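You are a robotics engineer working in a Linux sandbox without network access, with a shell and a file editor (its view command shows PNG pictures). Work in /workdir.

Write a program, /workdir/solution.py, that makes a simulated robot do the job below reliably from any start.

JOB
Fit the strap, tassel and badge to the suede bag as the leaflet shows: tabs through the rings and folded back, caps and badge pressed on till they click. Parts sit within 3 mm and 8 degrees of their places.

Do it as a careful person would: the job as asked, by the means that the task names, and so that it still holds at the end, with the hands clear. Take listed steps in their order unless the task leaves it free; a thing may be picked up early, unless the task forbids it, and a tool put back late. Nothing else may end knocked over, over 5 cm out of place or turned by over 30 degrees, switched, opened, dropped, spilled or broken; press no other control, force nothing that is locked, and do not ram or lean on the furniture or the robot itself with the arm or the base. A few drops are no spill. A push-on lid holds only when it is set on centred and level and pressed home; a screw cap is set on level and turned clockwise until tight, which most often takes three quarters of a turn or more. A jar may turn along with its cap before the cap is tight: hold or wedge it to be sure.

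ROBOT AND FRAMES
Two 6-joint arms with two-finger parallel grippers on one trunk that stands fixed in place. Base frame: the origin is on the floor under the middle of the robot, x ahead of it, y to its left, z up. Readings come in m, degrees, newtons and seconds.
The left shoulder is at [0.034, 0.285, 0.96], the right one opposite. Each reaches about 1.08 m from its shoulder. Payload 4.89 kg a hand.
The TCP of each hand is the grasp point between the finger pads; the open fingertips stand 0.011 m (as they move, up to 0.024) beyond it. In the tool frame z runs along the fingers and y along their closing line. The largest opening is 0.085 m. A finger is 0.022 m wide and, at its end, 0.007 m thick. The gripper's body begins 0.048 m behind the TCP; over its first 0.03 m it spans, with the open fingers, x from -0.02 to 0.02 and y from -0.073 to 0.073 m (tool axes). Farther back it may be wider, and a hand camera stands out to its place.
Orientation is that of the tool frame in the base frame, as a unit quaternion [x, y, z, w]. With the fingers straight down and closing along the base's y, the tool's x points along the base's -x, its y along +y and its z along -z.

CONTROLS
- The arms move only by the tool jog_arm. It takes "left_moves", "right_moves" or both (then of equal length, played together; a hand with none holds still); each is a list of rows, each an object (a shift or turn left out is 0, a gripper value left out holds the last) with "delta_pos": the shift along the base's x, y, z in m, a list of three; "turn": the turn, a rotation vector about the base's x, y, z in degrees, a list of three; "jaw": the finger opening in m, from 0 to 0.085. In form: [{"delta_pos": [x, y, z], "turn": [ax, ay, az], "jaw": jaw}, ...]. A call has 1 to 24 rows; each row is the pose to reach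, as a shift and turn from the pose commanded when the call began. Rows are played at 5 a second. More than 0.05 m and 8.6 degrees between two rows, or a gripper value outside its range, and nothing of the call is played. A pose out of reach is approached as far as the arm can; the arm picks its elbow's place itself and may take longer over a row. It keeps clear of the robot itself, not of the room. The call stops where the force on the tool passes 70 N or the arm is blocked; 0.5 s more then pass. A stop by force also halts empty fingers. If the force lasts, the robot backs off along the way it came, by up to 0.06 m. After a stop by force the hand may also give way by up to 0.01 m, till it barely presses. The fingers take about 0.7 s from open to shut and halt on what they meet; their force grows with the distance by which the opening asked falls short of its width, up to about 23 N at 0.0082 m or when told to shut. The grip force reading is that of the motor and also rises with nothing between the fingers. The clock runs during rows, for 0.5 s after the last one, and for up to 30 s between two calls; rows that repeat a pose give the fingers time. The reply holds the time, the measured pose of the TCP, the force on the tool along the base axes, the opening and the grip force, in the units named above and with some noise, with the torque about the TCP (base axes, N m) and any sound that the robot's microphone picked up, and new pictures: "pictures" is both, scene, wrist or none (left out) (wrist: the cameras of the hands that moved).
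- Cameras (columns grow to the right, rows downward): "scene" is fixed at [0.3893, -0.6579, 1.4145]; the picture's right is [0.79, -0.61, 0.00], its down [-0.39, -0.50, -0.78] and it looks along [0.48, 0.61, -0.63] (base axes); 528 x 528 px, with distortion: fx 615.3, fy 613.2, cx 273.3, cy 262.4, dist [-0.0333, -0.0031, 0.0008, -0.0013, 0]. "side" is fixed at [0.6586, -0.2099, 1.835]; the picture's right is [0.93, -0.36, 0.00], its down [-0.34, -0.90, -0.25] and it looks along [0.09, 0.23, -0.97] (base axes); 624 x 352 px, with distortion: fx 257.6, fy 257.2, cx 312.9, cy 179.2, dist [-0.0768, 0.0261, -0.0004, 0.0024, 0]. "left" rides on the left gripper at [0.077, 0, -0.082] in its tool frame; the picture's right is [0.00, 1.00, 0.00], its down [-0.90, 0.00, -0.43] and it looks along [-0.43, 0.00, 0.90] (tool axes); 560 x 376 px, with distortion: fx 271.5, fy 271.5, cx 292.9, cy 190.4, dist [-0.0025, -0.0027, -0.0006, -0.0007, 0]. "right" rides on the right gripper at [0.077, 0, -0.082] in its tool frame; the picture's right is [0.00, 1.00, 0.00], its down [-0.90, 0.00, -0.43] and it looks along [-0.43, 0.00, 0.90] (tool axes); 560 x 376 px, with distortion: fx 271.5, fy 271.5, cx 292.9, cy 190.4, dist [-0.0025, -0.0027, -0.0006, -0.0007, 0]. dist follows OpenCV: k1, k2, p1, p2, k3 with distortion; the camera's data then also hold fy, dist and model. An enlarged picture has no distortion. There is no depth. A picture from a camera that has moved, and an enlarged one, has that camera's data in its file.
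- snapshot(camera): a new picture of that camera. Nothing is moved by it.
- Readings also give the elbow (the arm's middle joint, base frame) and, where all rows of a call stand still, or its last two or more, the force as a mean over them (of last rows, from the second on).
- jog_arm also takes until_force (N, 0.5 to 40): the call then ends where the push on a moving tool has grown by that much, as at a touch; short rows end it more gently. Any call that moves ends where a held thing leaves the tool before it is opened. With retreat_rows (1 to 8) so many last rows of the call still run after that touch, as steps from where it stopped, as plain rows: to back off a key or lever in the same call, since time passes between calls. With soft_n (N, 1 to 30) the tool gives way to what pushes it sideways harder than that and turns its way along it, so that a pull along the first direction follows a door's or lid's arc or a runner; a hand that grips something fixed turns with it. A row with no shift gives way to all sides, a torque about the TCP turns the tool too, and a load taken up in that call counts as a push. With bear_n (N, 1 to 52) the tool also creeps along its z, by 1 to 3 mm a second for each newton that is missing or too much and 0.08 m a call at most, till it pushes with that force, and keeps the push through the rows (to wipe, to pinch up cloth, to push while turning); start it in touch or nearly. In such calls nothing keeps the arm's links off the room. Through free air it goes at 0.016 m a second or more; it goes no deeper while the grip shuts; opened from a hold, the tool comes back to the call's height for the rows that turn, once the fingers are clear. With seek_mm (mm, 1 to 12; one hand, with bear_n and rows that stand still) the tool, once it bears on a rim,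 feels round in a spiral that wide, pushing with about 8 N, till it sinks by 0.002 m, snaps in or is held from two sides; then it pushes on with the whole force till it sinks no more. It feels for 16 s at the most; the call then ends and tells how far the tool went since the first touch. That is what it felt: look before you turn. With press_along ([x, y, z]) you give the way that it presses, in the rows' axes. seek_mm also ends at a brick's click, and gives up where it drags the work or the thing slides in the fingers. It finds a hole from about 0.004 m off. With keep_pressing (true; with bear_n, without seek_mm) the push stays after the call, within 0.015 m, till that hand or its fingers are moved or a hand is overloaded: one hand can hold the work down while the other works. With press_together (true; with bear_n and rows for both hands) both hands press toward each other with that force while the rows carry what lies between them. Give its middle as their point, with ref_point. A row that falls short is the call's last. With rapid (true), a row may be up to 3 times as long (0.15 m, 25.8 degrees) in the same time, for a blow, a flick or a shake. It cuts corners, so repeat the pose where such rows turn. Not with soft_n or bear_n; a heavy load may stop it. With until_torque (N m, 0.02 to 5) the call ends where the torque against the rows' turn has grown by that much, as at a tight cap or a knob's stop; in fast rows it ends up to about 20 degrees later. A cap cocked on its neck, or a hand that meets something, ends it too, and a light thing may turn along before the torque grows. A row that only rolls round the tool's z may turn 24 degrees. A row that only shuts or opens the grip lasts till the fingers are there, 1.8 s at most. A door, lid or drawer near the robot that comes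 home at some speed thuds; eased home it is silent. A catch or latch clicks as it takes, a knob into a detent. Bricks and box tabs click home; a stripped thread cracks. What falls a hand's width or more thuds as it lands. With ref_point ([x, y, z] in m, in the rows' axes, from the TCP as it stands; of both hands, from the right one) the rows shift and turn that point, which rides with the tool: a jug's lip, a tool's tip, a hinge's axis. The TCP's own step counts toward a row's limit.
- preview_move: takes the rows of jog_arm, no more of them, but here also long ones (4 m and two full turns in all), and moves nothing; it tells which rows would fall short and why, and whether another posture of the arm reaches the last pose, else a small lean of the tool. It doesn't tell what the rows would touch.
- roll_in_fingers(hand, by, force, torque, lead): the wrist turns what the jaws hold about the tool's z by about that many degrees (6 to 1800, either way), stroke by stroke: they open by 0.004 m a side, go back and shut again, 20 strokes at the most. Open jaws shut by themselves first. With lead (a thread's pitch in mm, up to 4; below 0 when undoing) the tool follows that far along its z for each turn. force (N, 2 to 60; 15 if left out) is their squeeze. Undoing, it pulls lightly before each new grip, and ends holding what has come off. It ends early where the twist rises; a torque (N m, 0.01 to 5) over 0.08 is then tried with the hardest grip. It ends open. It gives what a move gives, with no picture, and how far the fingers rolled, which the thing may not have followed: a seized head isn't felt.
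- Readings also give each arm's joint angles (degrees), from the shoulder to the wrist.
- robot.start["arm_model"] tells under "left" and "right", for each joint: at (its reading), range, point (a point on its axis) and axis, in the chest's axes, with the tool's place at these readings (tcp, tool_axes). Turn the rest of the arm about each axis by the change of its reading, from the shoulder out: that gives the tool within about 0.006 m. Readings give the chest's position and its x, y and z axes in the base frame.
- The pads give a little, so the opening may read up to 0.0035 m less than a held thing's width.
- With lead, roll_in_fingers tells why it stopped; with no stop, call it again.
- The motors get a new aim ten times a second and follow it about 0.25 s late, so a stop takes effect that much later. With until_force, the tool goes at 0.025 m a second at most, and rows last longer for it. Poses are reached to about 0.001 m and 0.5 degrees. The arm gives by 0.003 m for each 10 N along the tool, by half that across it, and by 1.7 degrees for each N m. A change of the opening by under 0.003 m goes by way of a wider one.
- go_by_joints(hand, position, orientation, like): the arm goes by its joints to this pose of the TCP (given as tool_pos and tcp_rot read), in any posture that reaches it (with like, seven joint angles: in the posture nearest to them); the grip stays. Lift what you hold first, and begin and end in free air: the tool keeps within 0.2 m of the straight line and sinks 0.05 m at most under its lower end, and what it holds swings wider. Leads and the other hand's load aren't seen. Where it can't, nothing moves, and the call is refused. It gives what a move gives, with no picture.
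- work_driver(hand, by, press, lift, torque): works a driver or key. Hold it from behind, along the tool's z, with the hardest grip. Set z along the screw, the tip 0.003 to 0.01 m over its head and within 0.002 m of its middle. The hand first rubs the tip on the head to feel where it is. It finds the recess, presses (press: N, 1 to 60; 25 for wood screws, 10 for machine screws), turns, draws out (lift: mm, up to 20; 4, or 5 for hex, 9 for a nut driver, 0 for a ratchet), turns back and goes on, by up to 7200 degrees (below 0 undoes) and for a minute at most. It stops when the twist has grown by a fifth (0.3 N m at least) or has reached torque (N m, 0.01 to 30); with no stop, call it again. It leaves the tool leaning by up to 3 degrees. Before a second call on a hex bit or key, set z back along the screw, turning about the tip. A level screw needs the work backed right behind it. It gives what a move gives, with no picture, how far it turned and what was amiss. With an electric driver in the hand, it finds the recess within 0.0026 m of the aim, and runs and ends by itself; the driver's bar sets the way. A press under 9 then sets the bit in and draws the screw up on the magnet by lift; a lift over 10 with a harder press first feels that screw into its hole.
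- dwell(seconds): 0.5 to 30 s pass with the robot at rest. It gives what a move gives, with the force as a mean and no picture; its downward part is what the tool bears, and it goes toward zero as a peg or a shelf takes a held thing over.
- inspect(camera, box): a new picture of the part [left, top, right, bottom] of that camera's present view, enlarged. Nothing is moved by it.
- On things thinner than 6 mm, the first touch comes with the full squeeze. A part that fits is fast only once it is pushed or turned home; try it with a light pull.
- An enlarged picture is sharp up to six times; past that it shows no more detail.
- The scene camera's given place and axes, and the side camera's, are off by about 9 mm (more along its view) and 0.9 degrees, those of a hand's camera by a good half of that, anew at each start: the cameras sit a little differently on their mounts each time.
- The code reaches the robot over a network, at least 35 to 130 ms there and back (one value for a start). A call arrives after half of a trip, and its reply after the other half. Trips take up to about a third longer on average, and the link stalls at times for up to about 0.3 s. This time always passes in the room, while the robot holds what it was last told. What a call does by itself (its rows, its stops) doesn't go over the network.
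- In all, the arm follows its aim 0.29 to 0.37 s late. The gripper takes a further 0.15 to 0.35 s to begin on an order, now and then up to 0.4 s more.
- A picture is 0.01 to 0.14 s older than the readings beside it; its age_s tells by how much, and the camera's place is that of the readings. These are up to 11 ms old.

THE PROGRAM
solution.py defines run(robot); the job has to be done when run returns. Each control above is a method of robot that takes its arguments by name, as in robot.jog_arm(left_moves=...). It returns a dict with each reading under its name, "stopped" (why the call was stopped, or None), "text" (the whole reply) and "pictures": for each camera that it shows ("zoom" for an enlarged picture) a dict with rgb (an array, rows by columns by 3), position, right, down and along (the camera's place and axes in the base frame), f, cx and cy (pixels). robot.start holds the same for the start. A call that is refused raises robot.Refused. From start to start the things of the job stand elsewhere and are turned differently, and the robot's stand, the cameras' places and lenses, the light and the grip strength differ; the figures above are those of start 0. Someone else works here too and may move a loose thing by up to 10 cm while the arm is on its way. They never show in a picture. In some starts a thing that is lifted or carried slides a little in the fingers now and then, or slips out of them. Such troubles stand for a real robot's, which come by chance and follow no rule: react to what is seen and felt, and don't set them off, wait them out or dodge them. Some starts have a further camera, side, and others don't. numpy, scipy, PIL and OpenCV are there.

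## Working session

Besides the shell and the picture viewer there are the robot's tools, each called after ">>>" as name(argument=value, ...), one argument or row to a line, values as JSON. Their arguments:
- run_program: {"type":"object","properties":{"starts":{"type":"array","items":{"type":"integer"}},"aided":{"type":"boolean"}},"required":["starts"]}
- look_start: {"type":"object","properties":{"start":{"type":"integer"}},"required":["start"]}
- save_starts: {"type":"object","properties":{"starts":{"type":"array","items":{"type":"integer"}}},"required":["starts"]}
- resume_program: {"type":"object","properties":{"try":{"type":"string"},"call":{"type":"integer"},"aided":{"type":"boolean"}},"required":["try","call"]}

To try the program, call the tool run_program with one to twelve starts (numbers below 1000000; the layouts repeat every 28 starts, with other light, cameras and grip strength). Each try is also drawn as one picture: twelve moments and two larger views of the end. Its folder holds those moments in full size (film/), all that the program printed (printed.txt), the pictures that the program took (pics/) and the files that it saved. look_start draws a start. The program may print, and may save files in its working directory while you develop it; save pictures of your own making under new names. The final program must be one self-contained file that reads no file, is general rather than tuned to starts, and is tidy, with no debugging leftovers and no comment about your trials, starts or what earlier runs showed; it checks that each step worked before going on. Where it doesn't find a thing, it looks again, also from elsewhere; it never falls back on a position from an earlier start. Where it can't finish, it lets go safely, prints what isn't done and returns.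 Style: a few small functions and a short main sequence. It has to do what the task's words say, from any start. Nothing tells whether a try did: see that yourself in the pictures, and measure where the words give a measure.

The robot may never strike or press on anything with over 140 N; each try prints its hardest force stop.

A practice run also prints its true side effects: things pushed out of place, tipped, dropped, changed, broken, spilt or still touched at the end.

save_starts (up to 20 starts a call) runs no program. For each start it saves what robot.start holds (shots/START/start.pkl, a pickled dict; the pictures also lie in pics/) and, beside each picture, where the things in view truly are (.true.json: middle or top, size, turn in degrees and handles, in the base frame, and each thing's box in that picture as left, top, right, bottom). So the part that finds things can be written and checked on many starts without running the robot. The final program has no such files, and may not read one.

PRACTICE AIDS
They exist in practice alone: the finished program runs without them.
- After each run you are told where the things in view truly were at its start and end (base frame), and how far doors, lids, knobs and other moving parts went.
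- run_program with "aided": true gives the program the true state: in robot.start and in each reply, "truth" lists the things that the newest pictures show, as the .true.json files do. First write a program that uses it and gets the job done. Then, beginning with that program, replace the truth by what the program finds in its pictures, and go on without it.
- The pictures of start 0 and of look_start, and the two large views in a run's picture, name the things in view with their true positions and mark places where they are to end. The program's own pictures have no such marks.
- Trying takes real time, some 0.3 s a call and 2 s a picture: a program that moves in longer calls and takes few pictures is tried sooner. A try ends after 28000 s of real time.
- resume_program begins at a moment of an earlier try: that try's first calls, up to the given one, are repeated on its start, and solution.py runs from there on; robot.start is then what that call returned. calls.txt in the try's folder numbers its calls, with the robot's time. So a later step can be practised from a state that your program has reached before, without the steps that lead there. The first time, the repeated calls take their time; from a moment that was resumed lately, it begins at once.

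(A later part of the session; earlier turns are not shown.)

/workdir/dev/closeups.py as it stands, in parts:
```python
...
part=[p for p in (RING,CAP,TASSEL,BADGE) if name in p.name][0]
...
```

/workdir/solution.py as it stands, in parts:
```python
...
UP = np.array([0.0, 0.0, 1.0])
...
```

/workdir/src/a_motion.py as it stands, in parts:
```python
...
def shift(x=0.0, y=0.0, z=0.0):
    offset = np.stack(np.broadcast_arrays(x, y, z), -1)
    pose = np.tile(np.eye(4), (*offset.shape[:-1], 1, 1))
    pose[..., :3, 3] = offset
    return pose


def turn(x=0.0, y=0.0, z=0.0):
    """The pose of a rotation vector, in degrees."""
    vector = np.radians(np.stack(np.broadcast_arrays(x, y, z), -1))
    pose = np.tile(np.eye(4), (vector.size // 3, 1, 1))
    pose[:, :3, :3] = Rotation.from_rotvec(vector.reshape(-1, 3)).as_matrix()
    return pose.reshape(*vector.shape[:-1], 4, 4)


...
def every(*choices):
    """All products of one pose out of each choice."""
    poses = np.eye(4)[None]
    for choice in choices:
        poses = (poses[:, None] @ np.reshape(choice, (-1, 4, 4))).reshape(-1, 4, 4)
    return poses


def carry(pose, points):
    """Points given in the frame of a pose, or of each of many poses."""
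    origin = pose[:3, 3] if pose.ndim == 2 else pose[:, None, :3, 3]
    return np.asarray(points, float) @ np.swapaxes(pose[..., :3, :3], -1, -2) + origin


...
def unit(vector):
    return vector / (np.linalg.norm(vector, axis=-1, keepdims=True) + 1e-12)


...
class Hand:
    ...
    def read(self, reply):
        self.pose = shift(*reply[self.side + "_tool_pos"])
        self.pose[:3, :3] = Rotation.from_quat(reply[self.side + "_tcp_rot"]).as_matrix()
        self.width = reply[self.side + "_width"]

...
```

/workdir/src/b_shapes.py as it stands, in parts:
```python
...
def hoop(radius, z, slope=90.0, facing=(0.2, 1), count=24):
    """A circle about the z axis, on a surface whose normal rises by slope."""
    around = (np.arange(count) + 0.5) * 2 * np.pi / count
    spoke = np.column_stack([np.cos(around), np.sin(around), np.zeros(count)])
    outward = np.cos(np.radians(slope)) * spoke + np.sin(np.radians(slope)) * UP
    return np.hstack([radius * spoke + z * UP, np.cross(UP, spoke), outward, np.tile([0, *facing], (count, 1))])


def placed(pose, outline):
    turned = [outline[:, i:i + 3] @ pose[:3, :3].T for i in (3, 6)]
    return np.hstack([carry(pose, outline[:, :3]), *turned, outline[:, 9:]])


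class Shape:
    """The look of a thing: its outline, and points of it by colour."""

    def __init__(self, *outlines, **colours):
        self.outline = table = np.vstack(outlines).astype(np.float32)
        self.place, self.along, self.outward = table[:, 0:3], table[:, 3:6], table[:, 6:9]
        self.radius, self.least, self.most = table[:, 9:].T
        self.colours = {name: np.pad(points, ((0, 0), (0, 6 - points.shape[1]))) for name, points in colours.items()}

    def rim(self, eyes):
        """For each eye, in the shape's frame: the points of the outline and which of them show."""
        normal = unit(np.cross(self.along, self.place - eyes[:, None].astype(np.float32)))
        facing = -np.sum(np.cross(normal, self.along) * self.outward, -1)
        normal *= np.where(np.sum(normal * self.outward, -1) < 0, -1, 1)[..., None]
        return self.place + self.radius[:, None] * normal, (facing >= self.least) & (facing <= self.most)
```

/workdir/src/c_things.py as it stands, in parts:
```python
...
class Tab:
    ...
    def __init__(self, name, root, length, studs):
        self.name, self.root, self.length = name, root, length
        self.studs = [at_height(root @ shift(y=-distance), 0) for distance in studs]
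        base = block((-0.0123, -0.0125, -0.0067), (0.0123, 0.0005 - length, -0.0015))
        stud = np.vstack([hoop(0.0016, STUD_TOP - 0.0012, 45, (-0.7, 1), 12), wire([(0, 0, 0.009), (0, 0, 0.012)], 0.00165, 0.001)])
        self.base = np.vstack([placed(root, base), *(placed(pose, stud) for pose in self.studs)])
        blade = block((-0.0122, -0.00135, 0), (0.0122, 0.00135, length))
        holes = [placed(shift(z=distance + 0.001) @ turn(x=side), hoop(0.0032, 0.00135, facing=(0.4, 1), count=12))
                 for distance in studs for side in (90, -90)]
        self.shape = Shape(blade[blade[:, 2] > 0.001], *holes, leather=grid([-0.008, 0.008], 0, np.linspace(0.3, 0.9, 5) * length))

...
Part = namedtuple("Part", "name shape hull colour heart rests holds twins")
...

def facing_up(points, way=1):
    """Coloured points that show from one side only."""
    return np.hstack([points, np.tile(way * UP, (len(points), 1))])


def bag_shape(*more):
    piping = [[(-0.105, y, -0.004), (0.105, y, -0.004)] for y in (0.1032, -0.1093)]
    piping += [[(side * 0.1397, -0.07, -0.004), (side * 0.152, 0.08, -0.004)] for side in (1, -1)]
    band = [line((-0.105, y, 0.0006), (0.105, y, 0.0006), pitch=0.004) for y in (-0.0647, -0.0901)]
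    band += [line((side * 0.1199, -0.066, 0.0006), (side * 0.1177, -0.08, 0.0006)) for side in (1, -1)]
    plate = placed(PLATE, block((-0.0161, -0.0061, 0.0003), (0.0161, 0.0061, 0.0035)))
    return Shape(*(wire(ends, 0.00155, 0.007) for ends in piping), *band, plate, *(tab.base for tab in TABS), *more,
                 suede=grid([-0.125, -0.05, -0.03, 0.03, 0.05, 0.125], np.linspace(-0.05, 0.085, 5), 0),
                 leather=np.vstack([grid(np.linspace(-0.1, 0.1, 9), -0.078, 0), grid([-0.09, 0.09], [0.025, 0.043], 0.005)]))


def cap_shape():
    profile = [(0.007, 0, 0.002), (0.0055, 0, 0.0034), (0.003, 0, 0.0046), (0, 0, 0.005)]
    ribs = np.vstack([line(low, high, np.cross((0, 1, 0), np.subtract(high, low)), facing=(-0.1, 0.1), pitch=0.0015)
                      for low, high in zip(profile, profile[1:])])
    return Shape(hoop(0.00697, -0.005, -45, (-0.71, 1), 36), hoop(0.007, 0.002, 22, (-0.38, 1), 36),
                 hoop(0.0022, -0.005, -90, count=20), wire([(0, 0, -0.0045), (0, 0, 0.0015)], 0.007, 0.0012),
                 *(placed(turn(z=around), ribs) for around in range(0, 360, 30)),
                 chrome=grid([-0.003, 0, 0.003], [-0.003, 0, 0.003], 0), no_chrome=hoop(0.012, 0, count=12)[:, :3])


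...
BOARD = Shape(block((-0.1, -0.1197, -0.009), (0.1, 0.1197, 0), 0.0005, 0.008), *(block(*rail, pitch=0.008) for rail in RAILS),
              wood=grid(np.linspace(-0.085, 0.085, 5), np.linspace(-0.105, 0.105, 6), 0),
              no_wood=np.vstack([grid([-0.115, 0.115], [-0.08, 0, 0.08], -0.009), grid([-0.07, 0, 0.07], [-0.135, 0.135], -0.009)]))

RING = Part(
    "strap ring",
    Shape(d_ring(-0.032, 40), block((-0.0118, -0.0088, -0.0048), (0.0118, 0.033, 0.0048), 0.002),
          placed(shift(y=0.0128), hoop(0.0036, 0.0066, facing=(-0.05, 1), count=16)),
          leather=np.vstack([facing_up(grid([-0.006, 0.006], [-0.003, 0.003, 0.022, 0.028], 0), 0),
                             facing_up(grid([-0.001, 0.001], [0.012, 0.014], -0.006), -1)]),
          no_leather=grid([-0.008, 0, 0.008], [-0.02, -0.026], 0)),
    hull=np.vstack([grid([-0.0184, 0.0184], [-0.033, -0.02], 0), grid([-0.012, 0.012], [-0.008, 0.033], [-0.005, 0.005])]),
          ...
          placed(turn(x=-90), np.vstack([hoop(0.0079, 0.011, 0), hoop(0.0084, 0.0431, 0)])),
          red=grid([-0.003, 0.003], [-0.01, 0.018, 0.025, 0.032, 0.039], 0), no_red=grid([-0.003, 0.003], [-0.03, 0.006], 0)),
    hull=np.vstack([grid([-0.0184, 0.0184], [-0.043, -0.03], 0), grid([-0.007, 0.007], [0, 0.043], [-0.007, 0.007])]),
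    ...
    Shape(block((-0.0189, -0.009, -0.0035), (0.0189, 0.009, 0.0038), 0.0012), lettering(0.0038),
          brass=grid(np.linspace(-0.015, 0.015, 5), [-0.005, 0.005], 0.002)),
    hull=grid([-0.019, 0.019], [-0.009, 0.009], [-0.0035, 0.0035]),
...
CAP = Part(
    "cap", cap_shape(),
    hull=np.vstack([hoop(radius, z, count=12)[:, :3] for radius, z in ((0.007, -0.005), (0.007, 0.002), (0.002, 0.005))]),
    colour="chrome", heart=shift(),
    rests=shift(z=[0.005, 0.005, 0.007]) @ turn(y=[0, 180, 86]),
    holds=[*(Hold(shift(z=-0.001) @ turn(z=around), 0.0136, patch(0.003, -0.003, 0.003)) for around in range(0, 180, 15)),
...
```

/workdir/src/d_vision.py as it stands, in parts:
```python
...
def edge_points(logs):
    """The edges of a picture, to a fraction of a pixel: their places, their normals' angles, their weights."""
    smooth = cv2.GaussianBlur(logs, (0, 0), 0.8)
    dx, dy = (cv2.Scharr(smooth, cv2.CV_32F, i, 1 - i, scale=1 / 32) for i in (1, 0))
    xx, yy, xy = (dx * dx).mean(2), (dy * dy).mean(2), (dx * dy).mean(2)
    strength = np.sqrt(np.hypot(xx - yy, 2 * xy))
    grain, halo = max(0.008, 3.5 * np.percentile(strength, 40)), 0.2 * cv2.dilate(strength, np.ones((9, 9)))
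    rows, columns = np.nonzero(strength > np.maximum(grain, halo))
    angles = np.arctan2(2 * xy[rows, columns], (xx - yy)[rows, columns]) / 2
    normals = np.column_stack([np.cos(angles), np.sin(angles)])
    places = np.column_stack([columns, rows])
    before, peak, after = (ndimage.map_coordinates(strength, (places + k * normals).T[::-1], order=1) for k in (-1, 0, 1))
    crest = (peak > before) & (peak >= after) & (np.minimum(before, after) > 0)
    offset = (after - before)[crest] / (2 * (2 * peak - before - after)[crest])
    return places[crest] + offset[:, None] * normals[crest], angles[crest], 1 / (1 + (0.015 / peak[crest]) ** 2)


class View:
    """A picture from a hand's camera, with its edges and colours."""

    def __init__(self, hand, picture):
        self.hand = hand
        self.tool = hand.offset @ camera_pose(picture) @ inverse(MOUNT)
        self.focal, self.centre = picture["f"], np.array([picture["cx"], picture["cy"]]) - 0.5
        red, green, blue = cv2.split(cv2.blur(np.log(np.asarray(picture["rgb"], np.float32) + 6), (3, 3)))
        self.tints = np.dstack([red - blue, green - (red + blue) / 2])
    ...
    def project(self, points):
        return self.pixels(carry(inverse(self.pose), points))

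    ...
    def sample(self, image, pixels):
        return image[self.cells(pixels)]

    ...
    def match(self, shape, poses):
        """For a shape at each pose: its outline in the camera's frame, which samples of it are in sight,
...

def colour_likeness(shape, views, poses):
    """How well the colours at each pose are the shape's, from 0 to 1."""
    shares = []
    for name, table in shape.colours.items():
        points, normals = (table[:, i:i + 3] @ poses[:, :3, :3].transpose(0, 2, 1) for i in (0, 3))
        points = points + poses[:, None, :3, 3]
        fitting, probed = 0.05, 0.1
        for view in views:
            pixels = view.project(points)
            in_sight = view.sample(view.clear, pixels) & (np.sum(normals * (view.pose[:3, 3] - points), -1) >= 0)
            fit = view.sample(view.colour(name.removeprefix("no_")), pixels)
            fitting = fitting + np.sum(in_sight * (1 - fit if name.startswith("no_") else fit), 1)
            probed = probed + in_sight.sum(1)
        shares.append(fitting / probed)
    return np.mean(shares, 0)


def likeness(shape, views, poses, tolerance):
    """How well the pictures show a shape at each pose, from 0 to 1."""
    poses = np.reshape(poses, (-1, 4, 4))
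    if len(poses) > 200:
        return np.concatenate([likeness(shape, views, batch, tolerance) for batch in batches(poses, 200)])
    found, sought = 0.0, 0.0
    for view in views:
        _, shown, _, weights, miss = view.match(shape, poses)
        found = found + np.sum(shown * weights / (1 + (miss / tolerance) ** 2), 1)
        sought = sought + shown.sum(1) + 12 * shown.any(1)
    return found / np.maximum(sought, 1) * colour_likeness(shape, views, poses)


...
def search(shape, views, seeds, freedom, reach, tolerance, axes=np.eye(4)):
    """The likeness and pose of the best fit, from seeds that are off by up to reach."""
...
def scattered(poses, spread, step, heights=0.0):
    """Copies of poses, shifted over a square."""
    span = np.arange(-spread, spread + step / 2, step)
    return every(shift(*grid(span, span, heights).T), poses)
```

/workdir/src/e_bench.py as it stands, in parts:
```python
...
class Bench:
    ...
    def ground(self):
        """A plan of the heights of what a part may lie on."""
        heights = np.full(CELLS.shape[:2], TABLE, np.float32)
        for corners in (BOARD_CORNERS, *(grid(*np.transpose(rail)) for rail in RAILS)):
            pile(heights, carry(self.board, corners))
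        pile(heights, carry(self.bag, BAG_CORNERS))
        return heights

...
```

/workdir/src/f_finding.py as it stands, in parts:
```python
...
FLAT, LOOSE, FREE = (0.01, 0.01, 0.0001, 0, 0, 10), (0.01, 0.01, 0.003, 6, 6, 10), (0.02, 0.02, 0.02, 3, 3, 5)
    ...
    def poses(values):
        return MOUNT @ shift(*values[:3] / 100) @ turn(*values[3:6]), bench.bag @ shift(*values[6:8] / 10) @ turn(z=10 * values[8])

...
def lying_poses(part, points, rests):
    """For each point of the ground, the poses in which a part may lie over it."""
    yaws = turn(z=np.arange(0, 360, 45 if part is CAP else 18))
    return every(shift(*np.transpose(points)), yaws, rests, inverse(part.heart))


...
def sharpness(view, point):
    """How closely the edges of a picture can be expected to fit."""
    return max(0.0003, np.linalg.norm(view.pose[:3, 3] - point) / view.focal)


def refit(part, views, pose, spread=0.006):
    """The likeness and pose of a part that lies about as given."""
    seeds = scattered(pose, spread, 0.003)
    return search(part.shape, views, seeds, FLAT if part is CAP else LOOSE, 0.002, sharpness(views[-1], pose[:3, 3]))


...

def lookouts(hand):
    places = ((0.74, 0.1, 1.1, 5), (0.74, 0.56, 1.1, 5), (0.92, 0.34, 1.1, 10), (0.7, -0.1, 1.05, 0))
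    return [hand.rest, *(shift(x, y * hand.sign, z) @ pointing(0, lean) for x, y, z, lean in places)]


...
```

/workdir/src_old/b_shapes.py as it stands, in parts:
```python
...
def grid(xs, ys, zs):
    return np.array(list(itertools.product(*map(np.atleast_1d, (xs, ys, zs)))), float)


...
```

View /workdir/v/a.png

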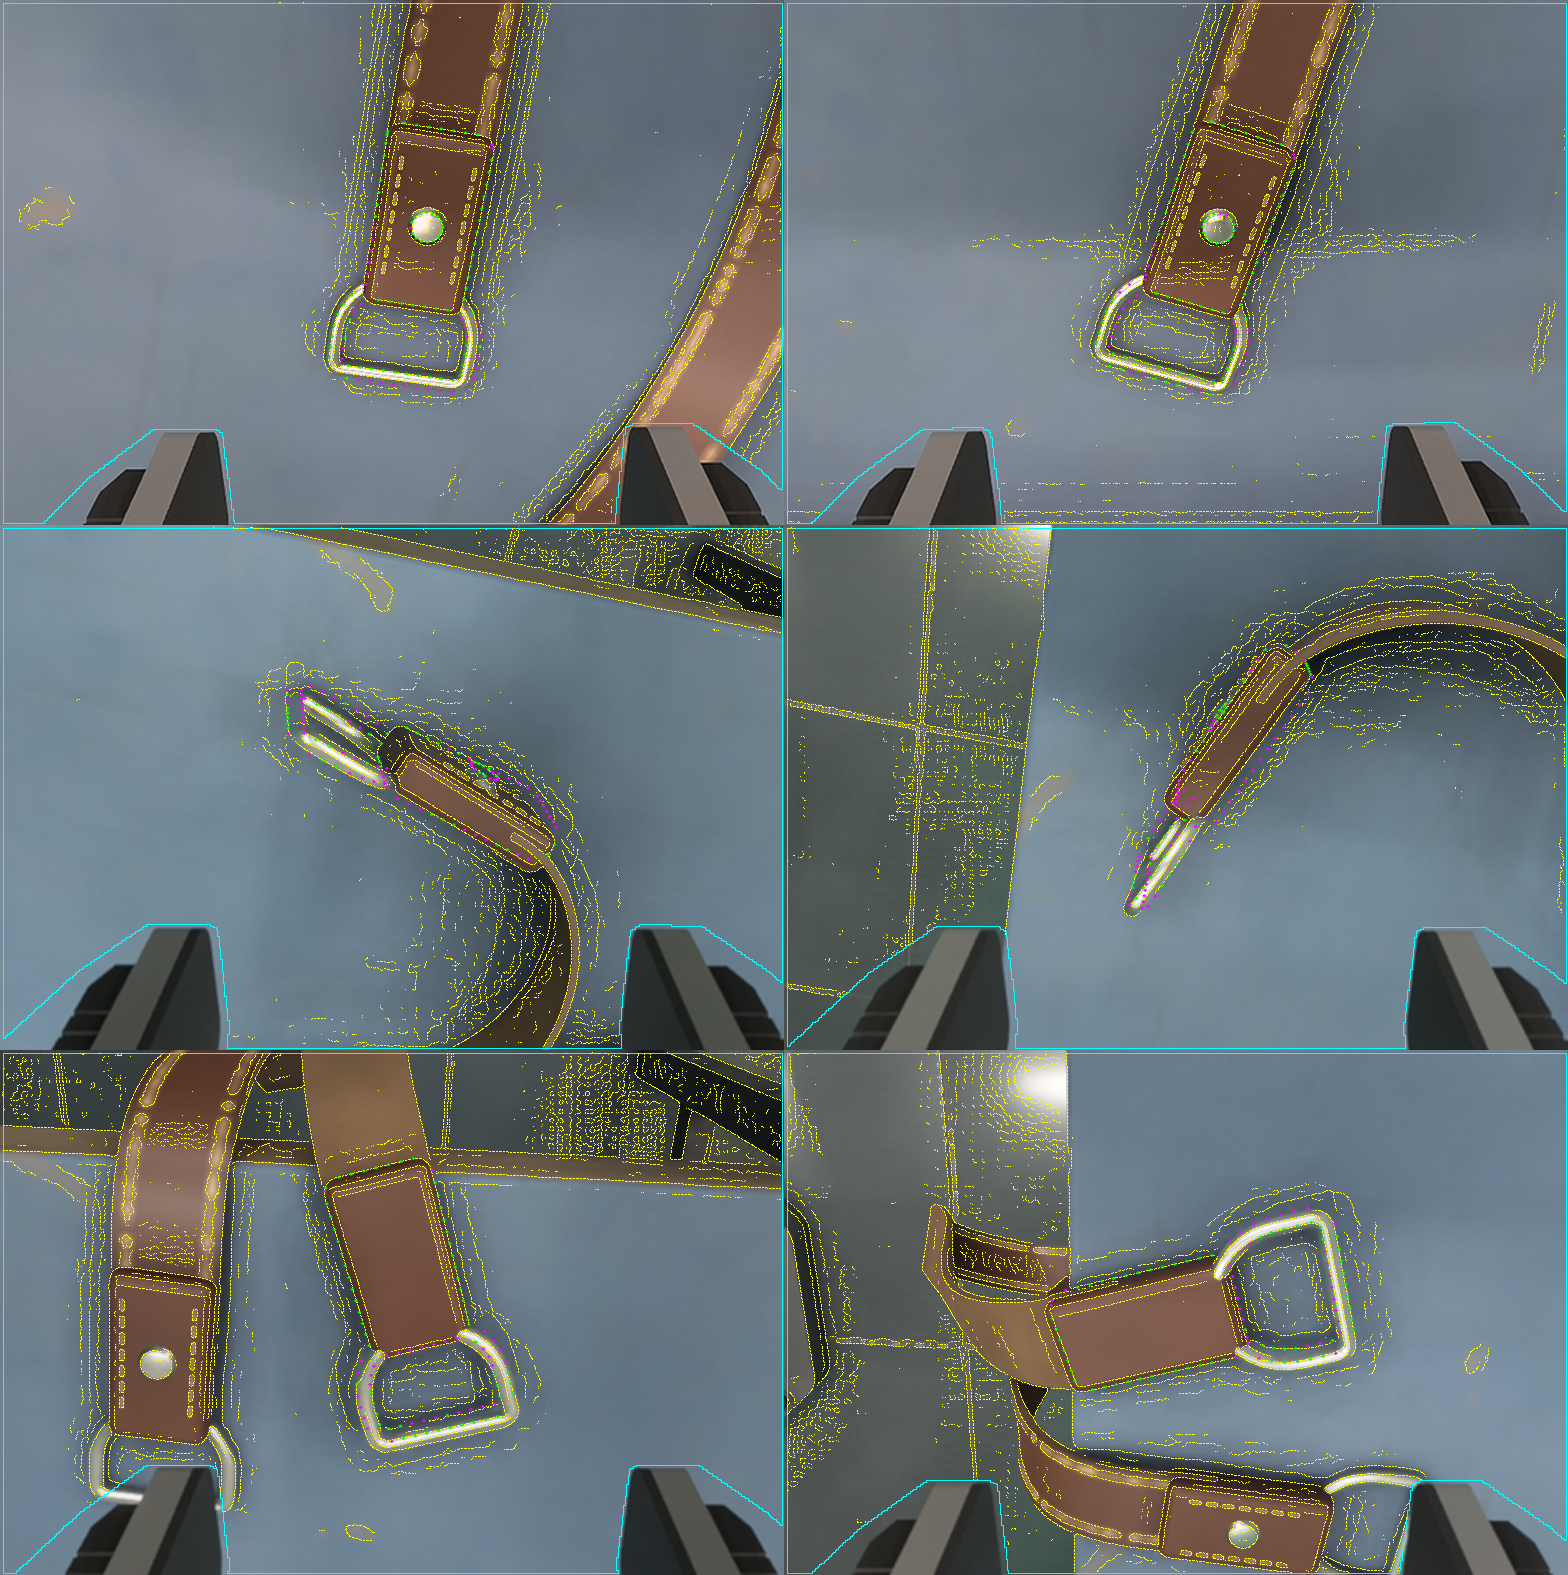

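```bash
cd /workdir && python - <<'E'
p='src/d_vision.py'; s=open(p).read()
a=s.index('    before, peak, after ='); b=s.index('class View')
s=s[:a]+'''    foot, before, peak, after, other_foot = (ndimage.map_coordinates(strength, (places + k * normals).T[::-1], order=1)
                                             for k in (-2.5, -1, 0, 1, 2.5))
    rise = peak - np.minimum(foot, other_foot)
    crest = (peak > before) & (peak >= after) & (np.minimum(before, after) > 0) & (rise > np.maximum(grain, 0.45 * peak))
    offset = (after - before)[crest] / (2 * (2 * peak - before - after)[crest])
    return places[crest] + offset[:, None] * normals[crest], angles[crest], 1 / (1 + (0.015 / rise[crest]) ** 2)


'''+s[b:]
a=s.index('def colour_likeness'); b=s.index('def likeness')
s=s[:a]+'''def colour_likeness(shape, views, poses):
    """How well the colours at each pose are the shape's, from 0 to 1."""
    shares = []
    for colour, probes in shape.probes:
        points, normals = carry(poses, probes[:, :3]), probes[:, 3:6] @ poses[:, :3, :3].transpose(0, 2, 1)
        fitting, probed = 0.35, 0.5
        for view in views:
            pixels = view.project(points)
            in_sight = view.sample(view.clear, pixels) & (np.sum(normals * unit(view.pose[:3, 3] - points), -1) >= probes[:, 6])
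            fitting = fitting + np.sum(in_sight * (1 - np.abs(view.sample(view.colour(colour), pixels) - probes[:, 7])), 1)
            probed = probed + in_sight.sum(1)
        shares.append(fitting / probed)
    return np.exp(np.mean(np.log(shares), 0))


'''+s[b:]
open(p,'w').write(s)
p='src/b_shapes.py'; s=open(p).read()
s=s.replace('''class Shape:
    """The look of a thing: its outline, and points of it by colour."""

    def __init__(self, *outlines, **colours):''','''def has(points, face=(0, 0, 0), wanted=1):
    """Points that should show a colour; given a face, only to an eye in front of it."""
    return np.hstack([points[:, :3], np.tile([*face, 0.4 * np.linalg.norm(face), wanted], (len(points), 1))])


def lacks(points, face=(0, 0, 0)):
    return has(points, face, wanted=0)


class Shape:
    """The look of a thing: its outline, and groups of points that have or lack a colour."""

    def __init__(self, *outlines, probes):''').replace('''        self.colours = {name: np.pad(points, ((0, 0), (0, 6 - points.shape[1]))) for name, points in colours.items()}''','''        self.probes = [(colour, np.vstack(points)) for colour, *points in probes]''')
open(p,'w').write(s)
p='src/c_things.py'; s=open(p).read()
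a=s.index('def facing_up'); b=s.index('def bag_shape'); s=s[:a]+s[b:]
s=s.replace('''*holes, leather=grid([-0.008, 0.008], 0, np.linspace(0.3, 0.9, 5) * length))''','''*holes,
                           probes=[("leather", has(grid([-0.008, 0.008], 0, np.linspace(0.3, 0.9, 5) * length)))])''')
s=s.replace('''                 suede=grid([-0.125, -0.05, -0.03, 0.03, 0.05, 0.125], np.linspace(-0.05, 0.085, 5), 0),
                 leather=np.vstack([grid(np.linspace(-0.1, 0.1, 9), -0.078, 0), grid([-0.09, 0.09], [0.025, 0.043], 0.005)]))''','''                 probes=[("suede", has(grid([-0.125, -0.05, -0.03, 0.03, 0.05, 0.125], np.linspace(-0.05, 0.085, 5), 0))),
                         ("leather", has(grid(np.linspace(-0.1, 0.1, 9), -0.078, 0)), has(grid([-0.09, 0.09], 0.043, 0.005)))])''')
s=s.replace('''chrome=grid([-0.003, 0, 0.003], [-0.003, 0, 0.003], 0), no_chrome=hoop(0.012, 0, count=12)[:, :3])''','''probes=[("chrome", has(grid([-0.003, 0, 0.003], [-0.003, 0, 0.003], 0))), ("chrome", lacks(hoop(0.012, 0)))])''')
s=s.replace('''          leather=np.vstack([facing_up(grid([-0.006, 0.006], [-0.003, 0.003, 0.022, 0.028], 0), 0),
                             facing_up(grid([-0.001, 0.001], [0.012, 0.014], -0.006), -1)]),
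          no_leather=grid([-0.008, 0, 0.008], [-0.02, -0.026], 0)),''','''          probes=[("leather", has(grid([-0.009, 0.009], [-0.006, 0.003, 0.022, 0.03], 0))),
                  ("leather", lacks(grid([-0.008, 0, 0.008], [-0.016, -0.026], 0))),
                  ("leather", lacks(hoop(0.0015, 0.0066)[::3, :3] + RIVET, UP), has(hoop(0.0015, -0.005)[::3, :3] + RIVET, -UP))]),''').replace('placed(shift(y=0.0128), hoop','placed(shift(*RIVET), hoop').replace('RING = Part(','RIVET = (0, 0.0128, 0)\nRING = Part(')
s=s.replace('''red=grid([-0.003, 0.003], [-0.01, 0.018, 0.025, 0.032, 0.039], 0), no_red=grid([-0.003, 0.003], [-0.03, 0.006], 0)),''','''probes=[("red", has(grid([-0.003, 0.003], [-0.01, 0.018, 0.025, 0.032, 0.039], 0))),
                  ("red", lacks(grid([-0.003, 0.003], [-0.03, 0.006], 0)))]),''')
s=s.replace('''brass=grid(np.linspace(-0.015, 0.015, 5), [-0.005, 0.005], 0.002)),''','''probes=[("brass", has(grid(np.linspace(-0.015, 0.015, 5), [-0.005, 0.005], 0.002)))]),''')
open(p,'w').write(s)
p='src/f_finding.py'; s=open(p).read()
a=s.index('def refit('); b=s.index('def lookouts')
s=s[:a]+'''def refit(part, views, poses, freedom, spread=0.003):
    """The likeness and pose of a part that lies about as given."""
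    seeds = scattered(poses, spread, 0.0015)
    return search(part.shape, views, seeds, freedom, 0.0015, sharpness(views[-1], seeds[0, :3, 3]))


def evidence(part, views, fit):
    """A fit counts for more, the more of the part's outline it accounts for."""
    score, pose = fit
    return score * np.sqrt(sum(view.match(part.shape, pose[None])[1].sum() for view in views))


def fit_lying(part, views, points):
    """The likeness and pose of a part that lies in any way over one of some points of the ground."""
    fits = []
    for rest in part.rests:
        rough = search(part.shape, views, lying_poses(part, points, rest), FLAT, 0.003, 0.001)[1]
        reverse = shift(*rough[:3, 3]) @ turn(z=180) @ shift(*-rough[:3, 3]) @ rough
        fits += [refit(part, views, pose, FLAT) for pose in (rough, reverse)]
    score, pose = max(fits, key=lambda fit: evidence(part, views, fit))
    askew = refit(part, views, every(pose, turn(*grid([-10, 0, 10], [-14, 0, 14], 0).T)), LOOSE, 0.0015)
    return askew if part is not CAP and askew[0] > 1.15 * score else (score, pose)


'''+s[b:]
open(p,'w').write(s)
E
python dev/closeups.py ring; python dev/closeups.py tassel; python dev/closeups.py badge;  python dev/closeups.py cap 2 3 5 6 28 29
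```

```text
Traceback (most recent call last):
  File "/workdir/dev/closeups.py", line 3, in <module>
    from off import *
  File "/workdir/dev/off.py", line 3, in <module>
    globals().update(lib())
                     ~~~^^
  File "/workdir/dev/data.py", line 13, in lib
    for f in sorted(glob.glob('/workdir/src/*.py')): exec(compile(open(f).read(),f,'exec'),g)
                                                     ~~~~^^^^^^^^^^^^^^^^^^^^^^^^^^^^^^^^^^^^
  File "/workdir/src/c_things.py", line 93, in <module>
    BOARD = Shape(block((-0.1, -0.1197, -0.009), (0.1, 0.1197, 0), 0.0005, 0.008), *(block(*rail, pitch=0.008) for rail in RAILS),
TypeError: Shape.__init__() got an unexpected keyword argument 'wood'
Traceback (most recent call last):
  File "/workdir/dev/closeups.py", line 3, in <module>
    from off import *
  File "/workdir/dev/off.py", line 3, in <module>
    globals().update(lib())
                     ~~~^^
  File "/workdir/dev/data.py", line 13, in lib
    for f in sorted(glob.glob('/workdir/src/*.py')): exec(compile(open(f).read(),f,'exec'),g)
                                                     ~~~~^^^^^^^^^^^^^^^^^^^^^^^^^^^^^^^^^^^^
  File "/workdir/src/c_things.py", line 93, in <module>
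    BOARD = Shape(block((-0.1, -0.1197, -0.009), (0.1, 0.1197, 0), 0.0005, 0.008), *(block(*rail, pitch=0.008) for rail in RAILS),
TypeError: Shape.__init__() got an unexpected keyword argument 'wood'
Traceback (most recent call last):
  File "/workdir/dev/closeups.py", line 3, in <module>
    from off import *
  File "/workdir/dev/off.py", line 3, in <module>
    globals().update(lib())
                     ~~~^^
  File "/workdir/dev/data.py", line 13, in lib
    for f in sorted(glob.glob('/workdir/src/*.py')): exec(compile(open(f).read(),f,'exec'),g)
                                                     ~~~~^^^^^^^^^^^^^^^^^^^^^^^^^^^^^^^^^^^^
  File "/workdir/src/c_things.py", line 93, in <module>
    BOARD = Shape(block((-0.1, -0.1197, -0.009), (0.1, 0.1197, 0), 0.0005, 0.008), *(block(*rail, pitch=0.008) for rail in RAILS),
TypeError: Shape.__init__() got an unexpected keyword argument 'wood'
Traceback (most recent call last):
  File "/workdir/dev/closeups.py", line 3, in <module>
    from off import *
  File "/workdir/dev/off.py", line 3, in <module>
    globals().update(lib())
                     ~~~^^
  File "/workdir/dev/data.py", line 13, in lib
    for f in sorted(glob.glob('/workdir/src/*.py')): exec(compile(open(f).read(),f,'exec'),g)
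                                                     ~~~~^^^^^^^^^^^^^^^^^^^^^^^^^^^^^^^^^^^^
  File "/workdir/src/c_things.py", line 93, in <module>
    BOARD = Shape(block((-0.1, -0.1197, -0.009), (0.1, 0.1197, 0), 0.0005, 0.008), *(block(*rail, pitch=0.008) for rail in RAILS),
TypeError: Shape.__init__() got an unexpected keyword argument 'wood'
```

```bash
cd /workdir && python - <<'E'
p='src/c_things.py'; s=open(p).read()
s=s.replace('''              wood=grid(np.linspace(-0.085, 0.085, 5), np.linspace(-0.105, 0.105, 6), 0),
              no_wood=np.vstack([grid([-0.115, 0.115], [-0.08, 0, 0.08], -0.009), grid([-0.07, 0, 0.07], [-0.135, 0.135], -0.009)]))''','''              probes=[("wood", has(grid(np.linspace(-0.085, 0.085, 5), np.linspace(-0.105, 0.105, 6), 0))),
                      ("wood", lacks(grid([-0.115, 0.115], [-0.08, 0, 0.08], -0.009)),
                       lacks(grid([-0.07, 0, 0.07], [-0.135, 0.135], -0.009)))])''')
open(p,'w').write(s)
E
python dev/closeups.py ring && python dev/closeups.py tassel && python dev/closeups.py badge &&  python dev/closeups.py cap 2 3 5 6 28 29
```

```text
#0 0.60:0.3mm t0/0 y-0; #1 0.56:1.8mm t1/0 y-0; #2 0.54:0.4mm t0/0 y-1; #3 0.54:1.5mm t2/0 y-1; #4 0.56:0.1mm t0/0 y-1; #5 0.51:1.1mm t1/0 y0; #6 0.51:0.7mm t0/0 y-1; #7 0.56:1.3mm t5/0 y0; #8 0.61:0.8mm t0/0 y0; #9 0.51:0.3mm t0/0 y1; #10 0.32:4.4mm t103/98 y0; #11 0.40:1.6mm t103/98 y0; #12 0.47:0.5mm t0/0 y-1; #13 0.38:0.4mm t0/0 y-0; #14 0.60:0.8mm t0/0 y0; #15 0.52:0.7mm t0/0 y0; #16 0.52:1.3mm t180/180 y-0; #17 0.54:3.2mm t174/180 y-1; #18 0.54:0.7mm t0/0 y-0; #19 0.50:0.9mm t0/0 y1; #20 0.58:1.0mm t0/0 y0; #21 0.49:1.1mm t0/0 y-1; #22 0.56:0.2mm t0/0 y-0; #23 0.45:0.4mm t0/0 y-1; 
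 0.4
#0 0.52:5.2mm t0/9 y0; #1 0.47:4.0mm t9/9 y1; #2 0.52:0.5mm t8/0 y1; #3 0.59:1.0mm t4/0 y0; #4 0.60:2.1mm t4/0 y1; #5 0.47:1.9mm t9/0 y-0; #6 0.53:2.0mm t5/0 y0; #7 0.46:2.0mm t11/0 y-1; #8 0.55:0.2mm t0/0 y-0; #9 0.47:1.4mm t6/0 y-1; #10 0.57:2.4mm t5/8 y-0; #11 0.57:2.5mm t3/8 y1; 
 0.39
#0 0.66:0.7mm t5/0 y-0; #1 0.67:0.9mm t0/0 y0; #2 0.64:0.5mm t0/0 y-0; #3 0.70:0.8mm t0/0 y-0; #4 0.57:0.8mm t0/0 y1; #5 0.64:0.5mm t0/0 y1; #6 0.66:1.0mm t5/0 y-2; #7 0.72:1.2mm t0/0 y0; #8 0.68:0.6mm t0/0 y0; #9 0.63:0.6mm t0/0 y-0; #10 0.67:0.5mm t0/0 y1; #11 0.72:0.6mm t0/0 y0; 
 0.42
#0 0.66:0.5mm t0/0; #1 0.57:0.4mm t0/0; #2 0.52:0.7mm t86/85; #3 0.34:1.0mm t86/85; #4 0.44:0.8mm t0/0; #5 0.39:0.6mm t86/87; #6 0.27:3.8mm t86/87; #7 0.58:0.3mm t0/0; #8 0.64:0.7mm t0/0; #9 0.60:0.4mm t0/0; #10 0.81:0.4mm t180/180; #11 0.68:0.3mm t180/180; #12 0.61:0.4mm t0/0; #13 0.61:0.5mm t0/0; #14 0.50:0.5mm t0/0; #15 0.58:0.4mm t0/0; #16 0.58:0.5mm t0/0; #17 0.62:0.3mm t0/0; #18 0.60:0.2mm t0/0; #19 0.60:0.2mm t0/0; #20 0.60:0.5mm t0/0; #21 0.57:0.3mm t0/0; #22 0.66:0.4mm t0/0; #23 0.61:0.2mm t0/0; #24 0.63:0.6mm t0/0; #25 0.57:0.6mm t0/0; #26 0.60:0.4mm t0/0; #27 0.56:0.7mm t0/0; #28 0.41:0.3mm t86/85; #29 0.32:4.0mm t86/85; #30 0.61:0.9mm t0/0; #31 0.68:0.1mm t0/0; #32 0.66:0.3mm t0/0; #33 0.68:0.6mm t180/180; #34 0.53:0.7mm t180/180; 
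 0.29
```

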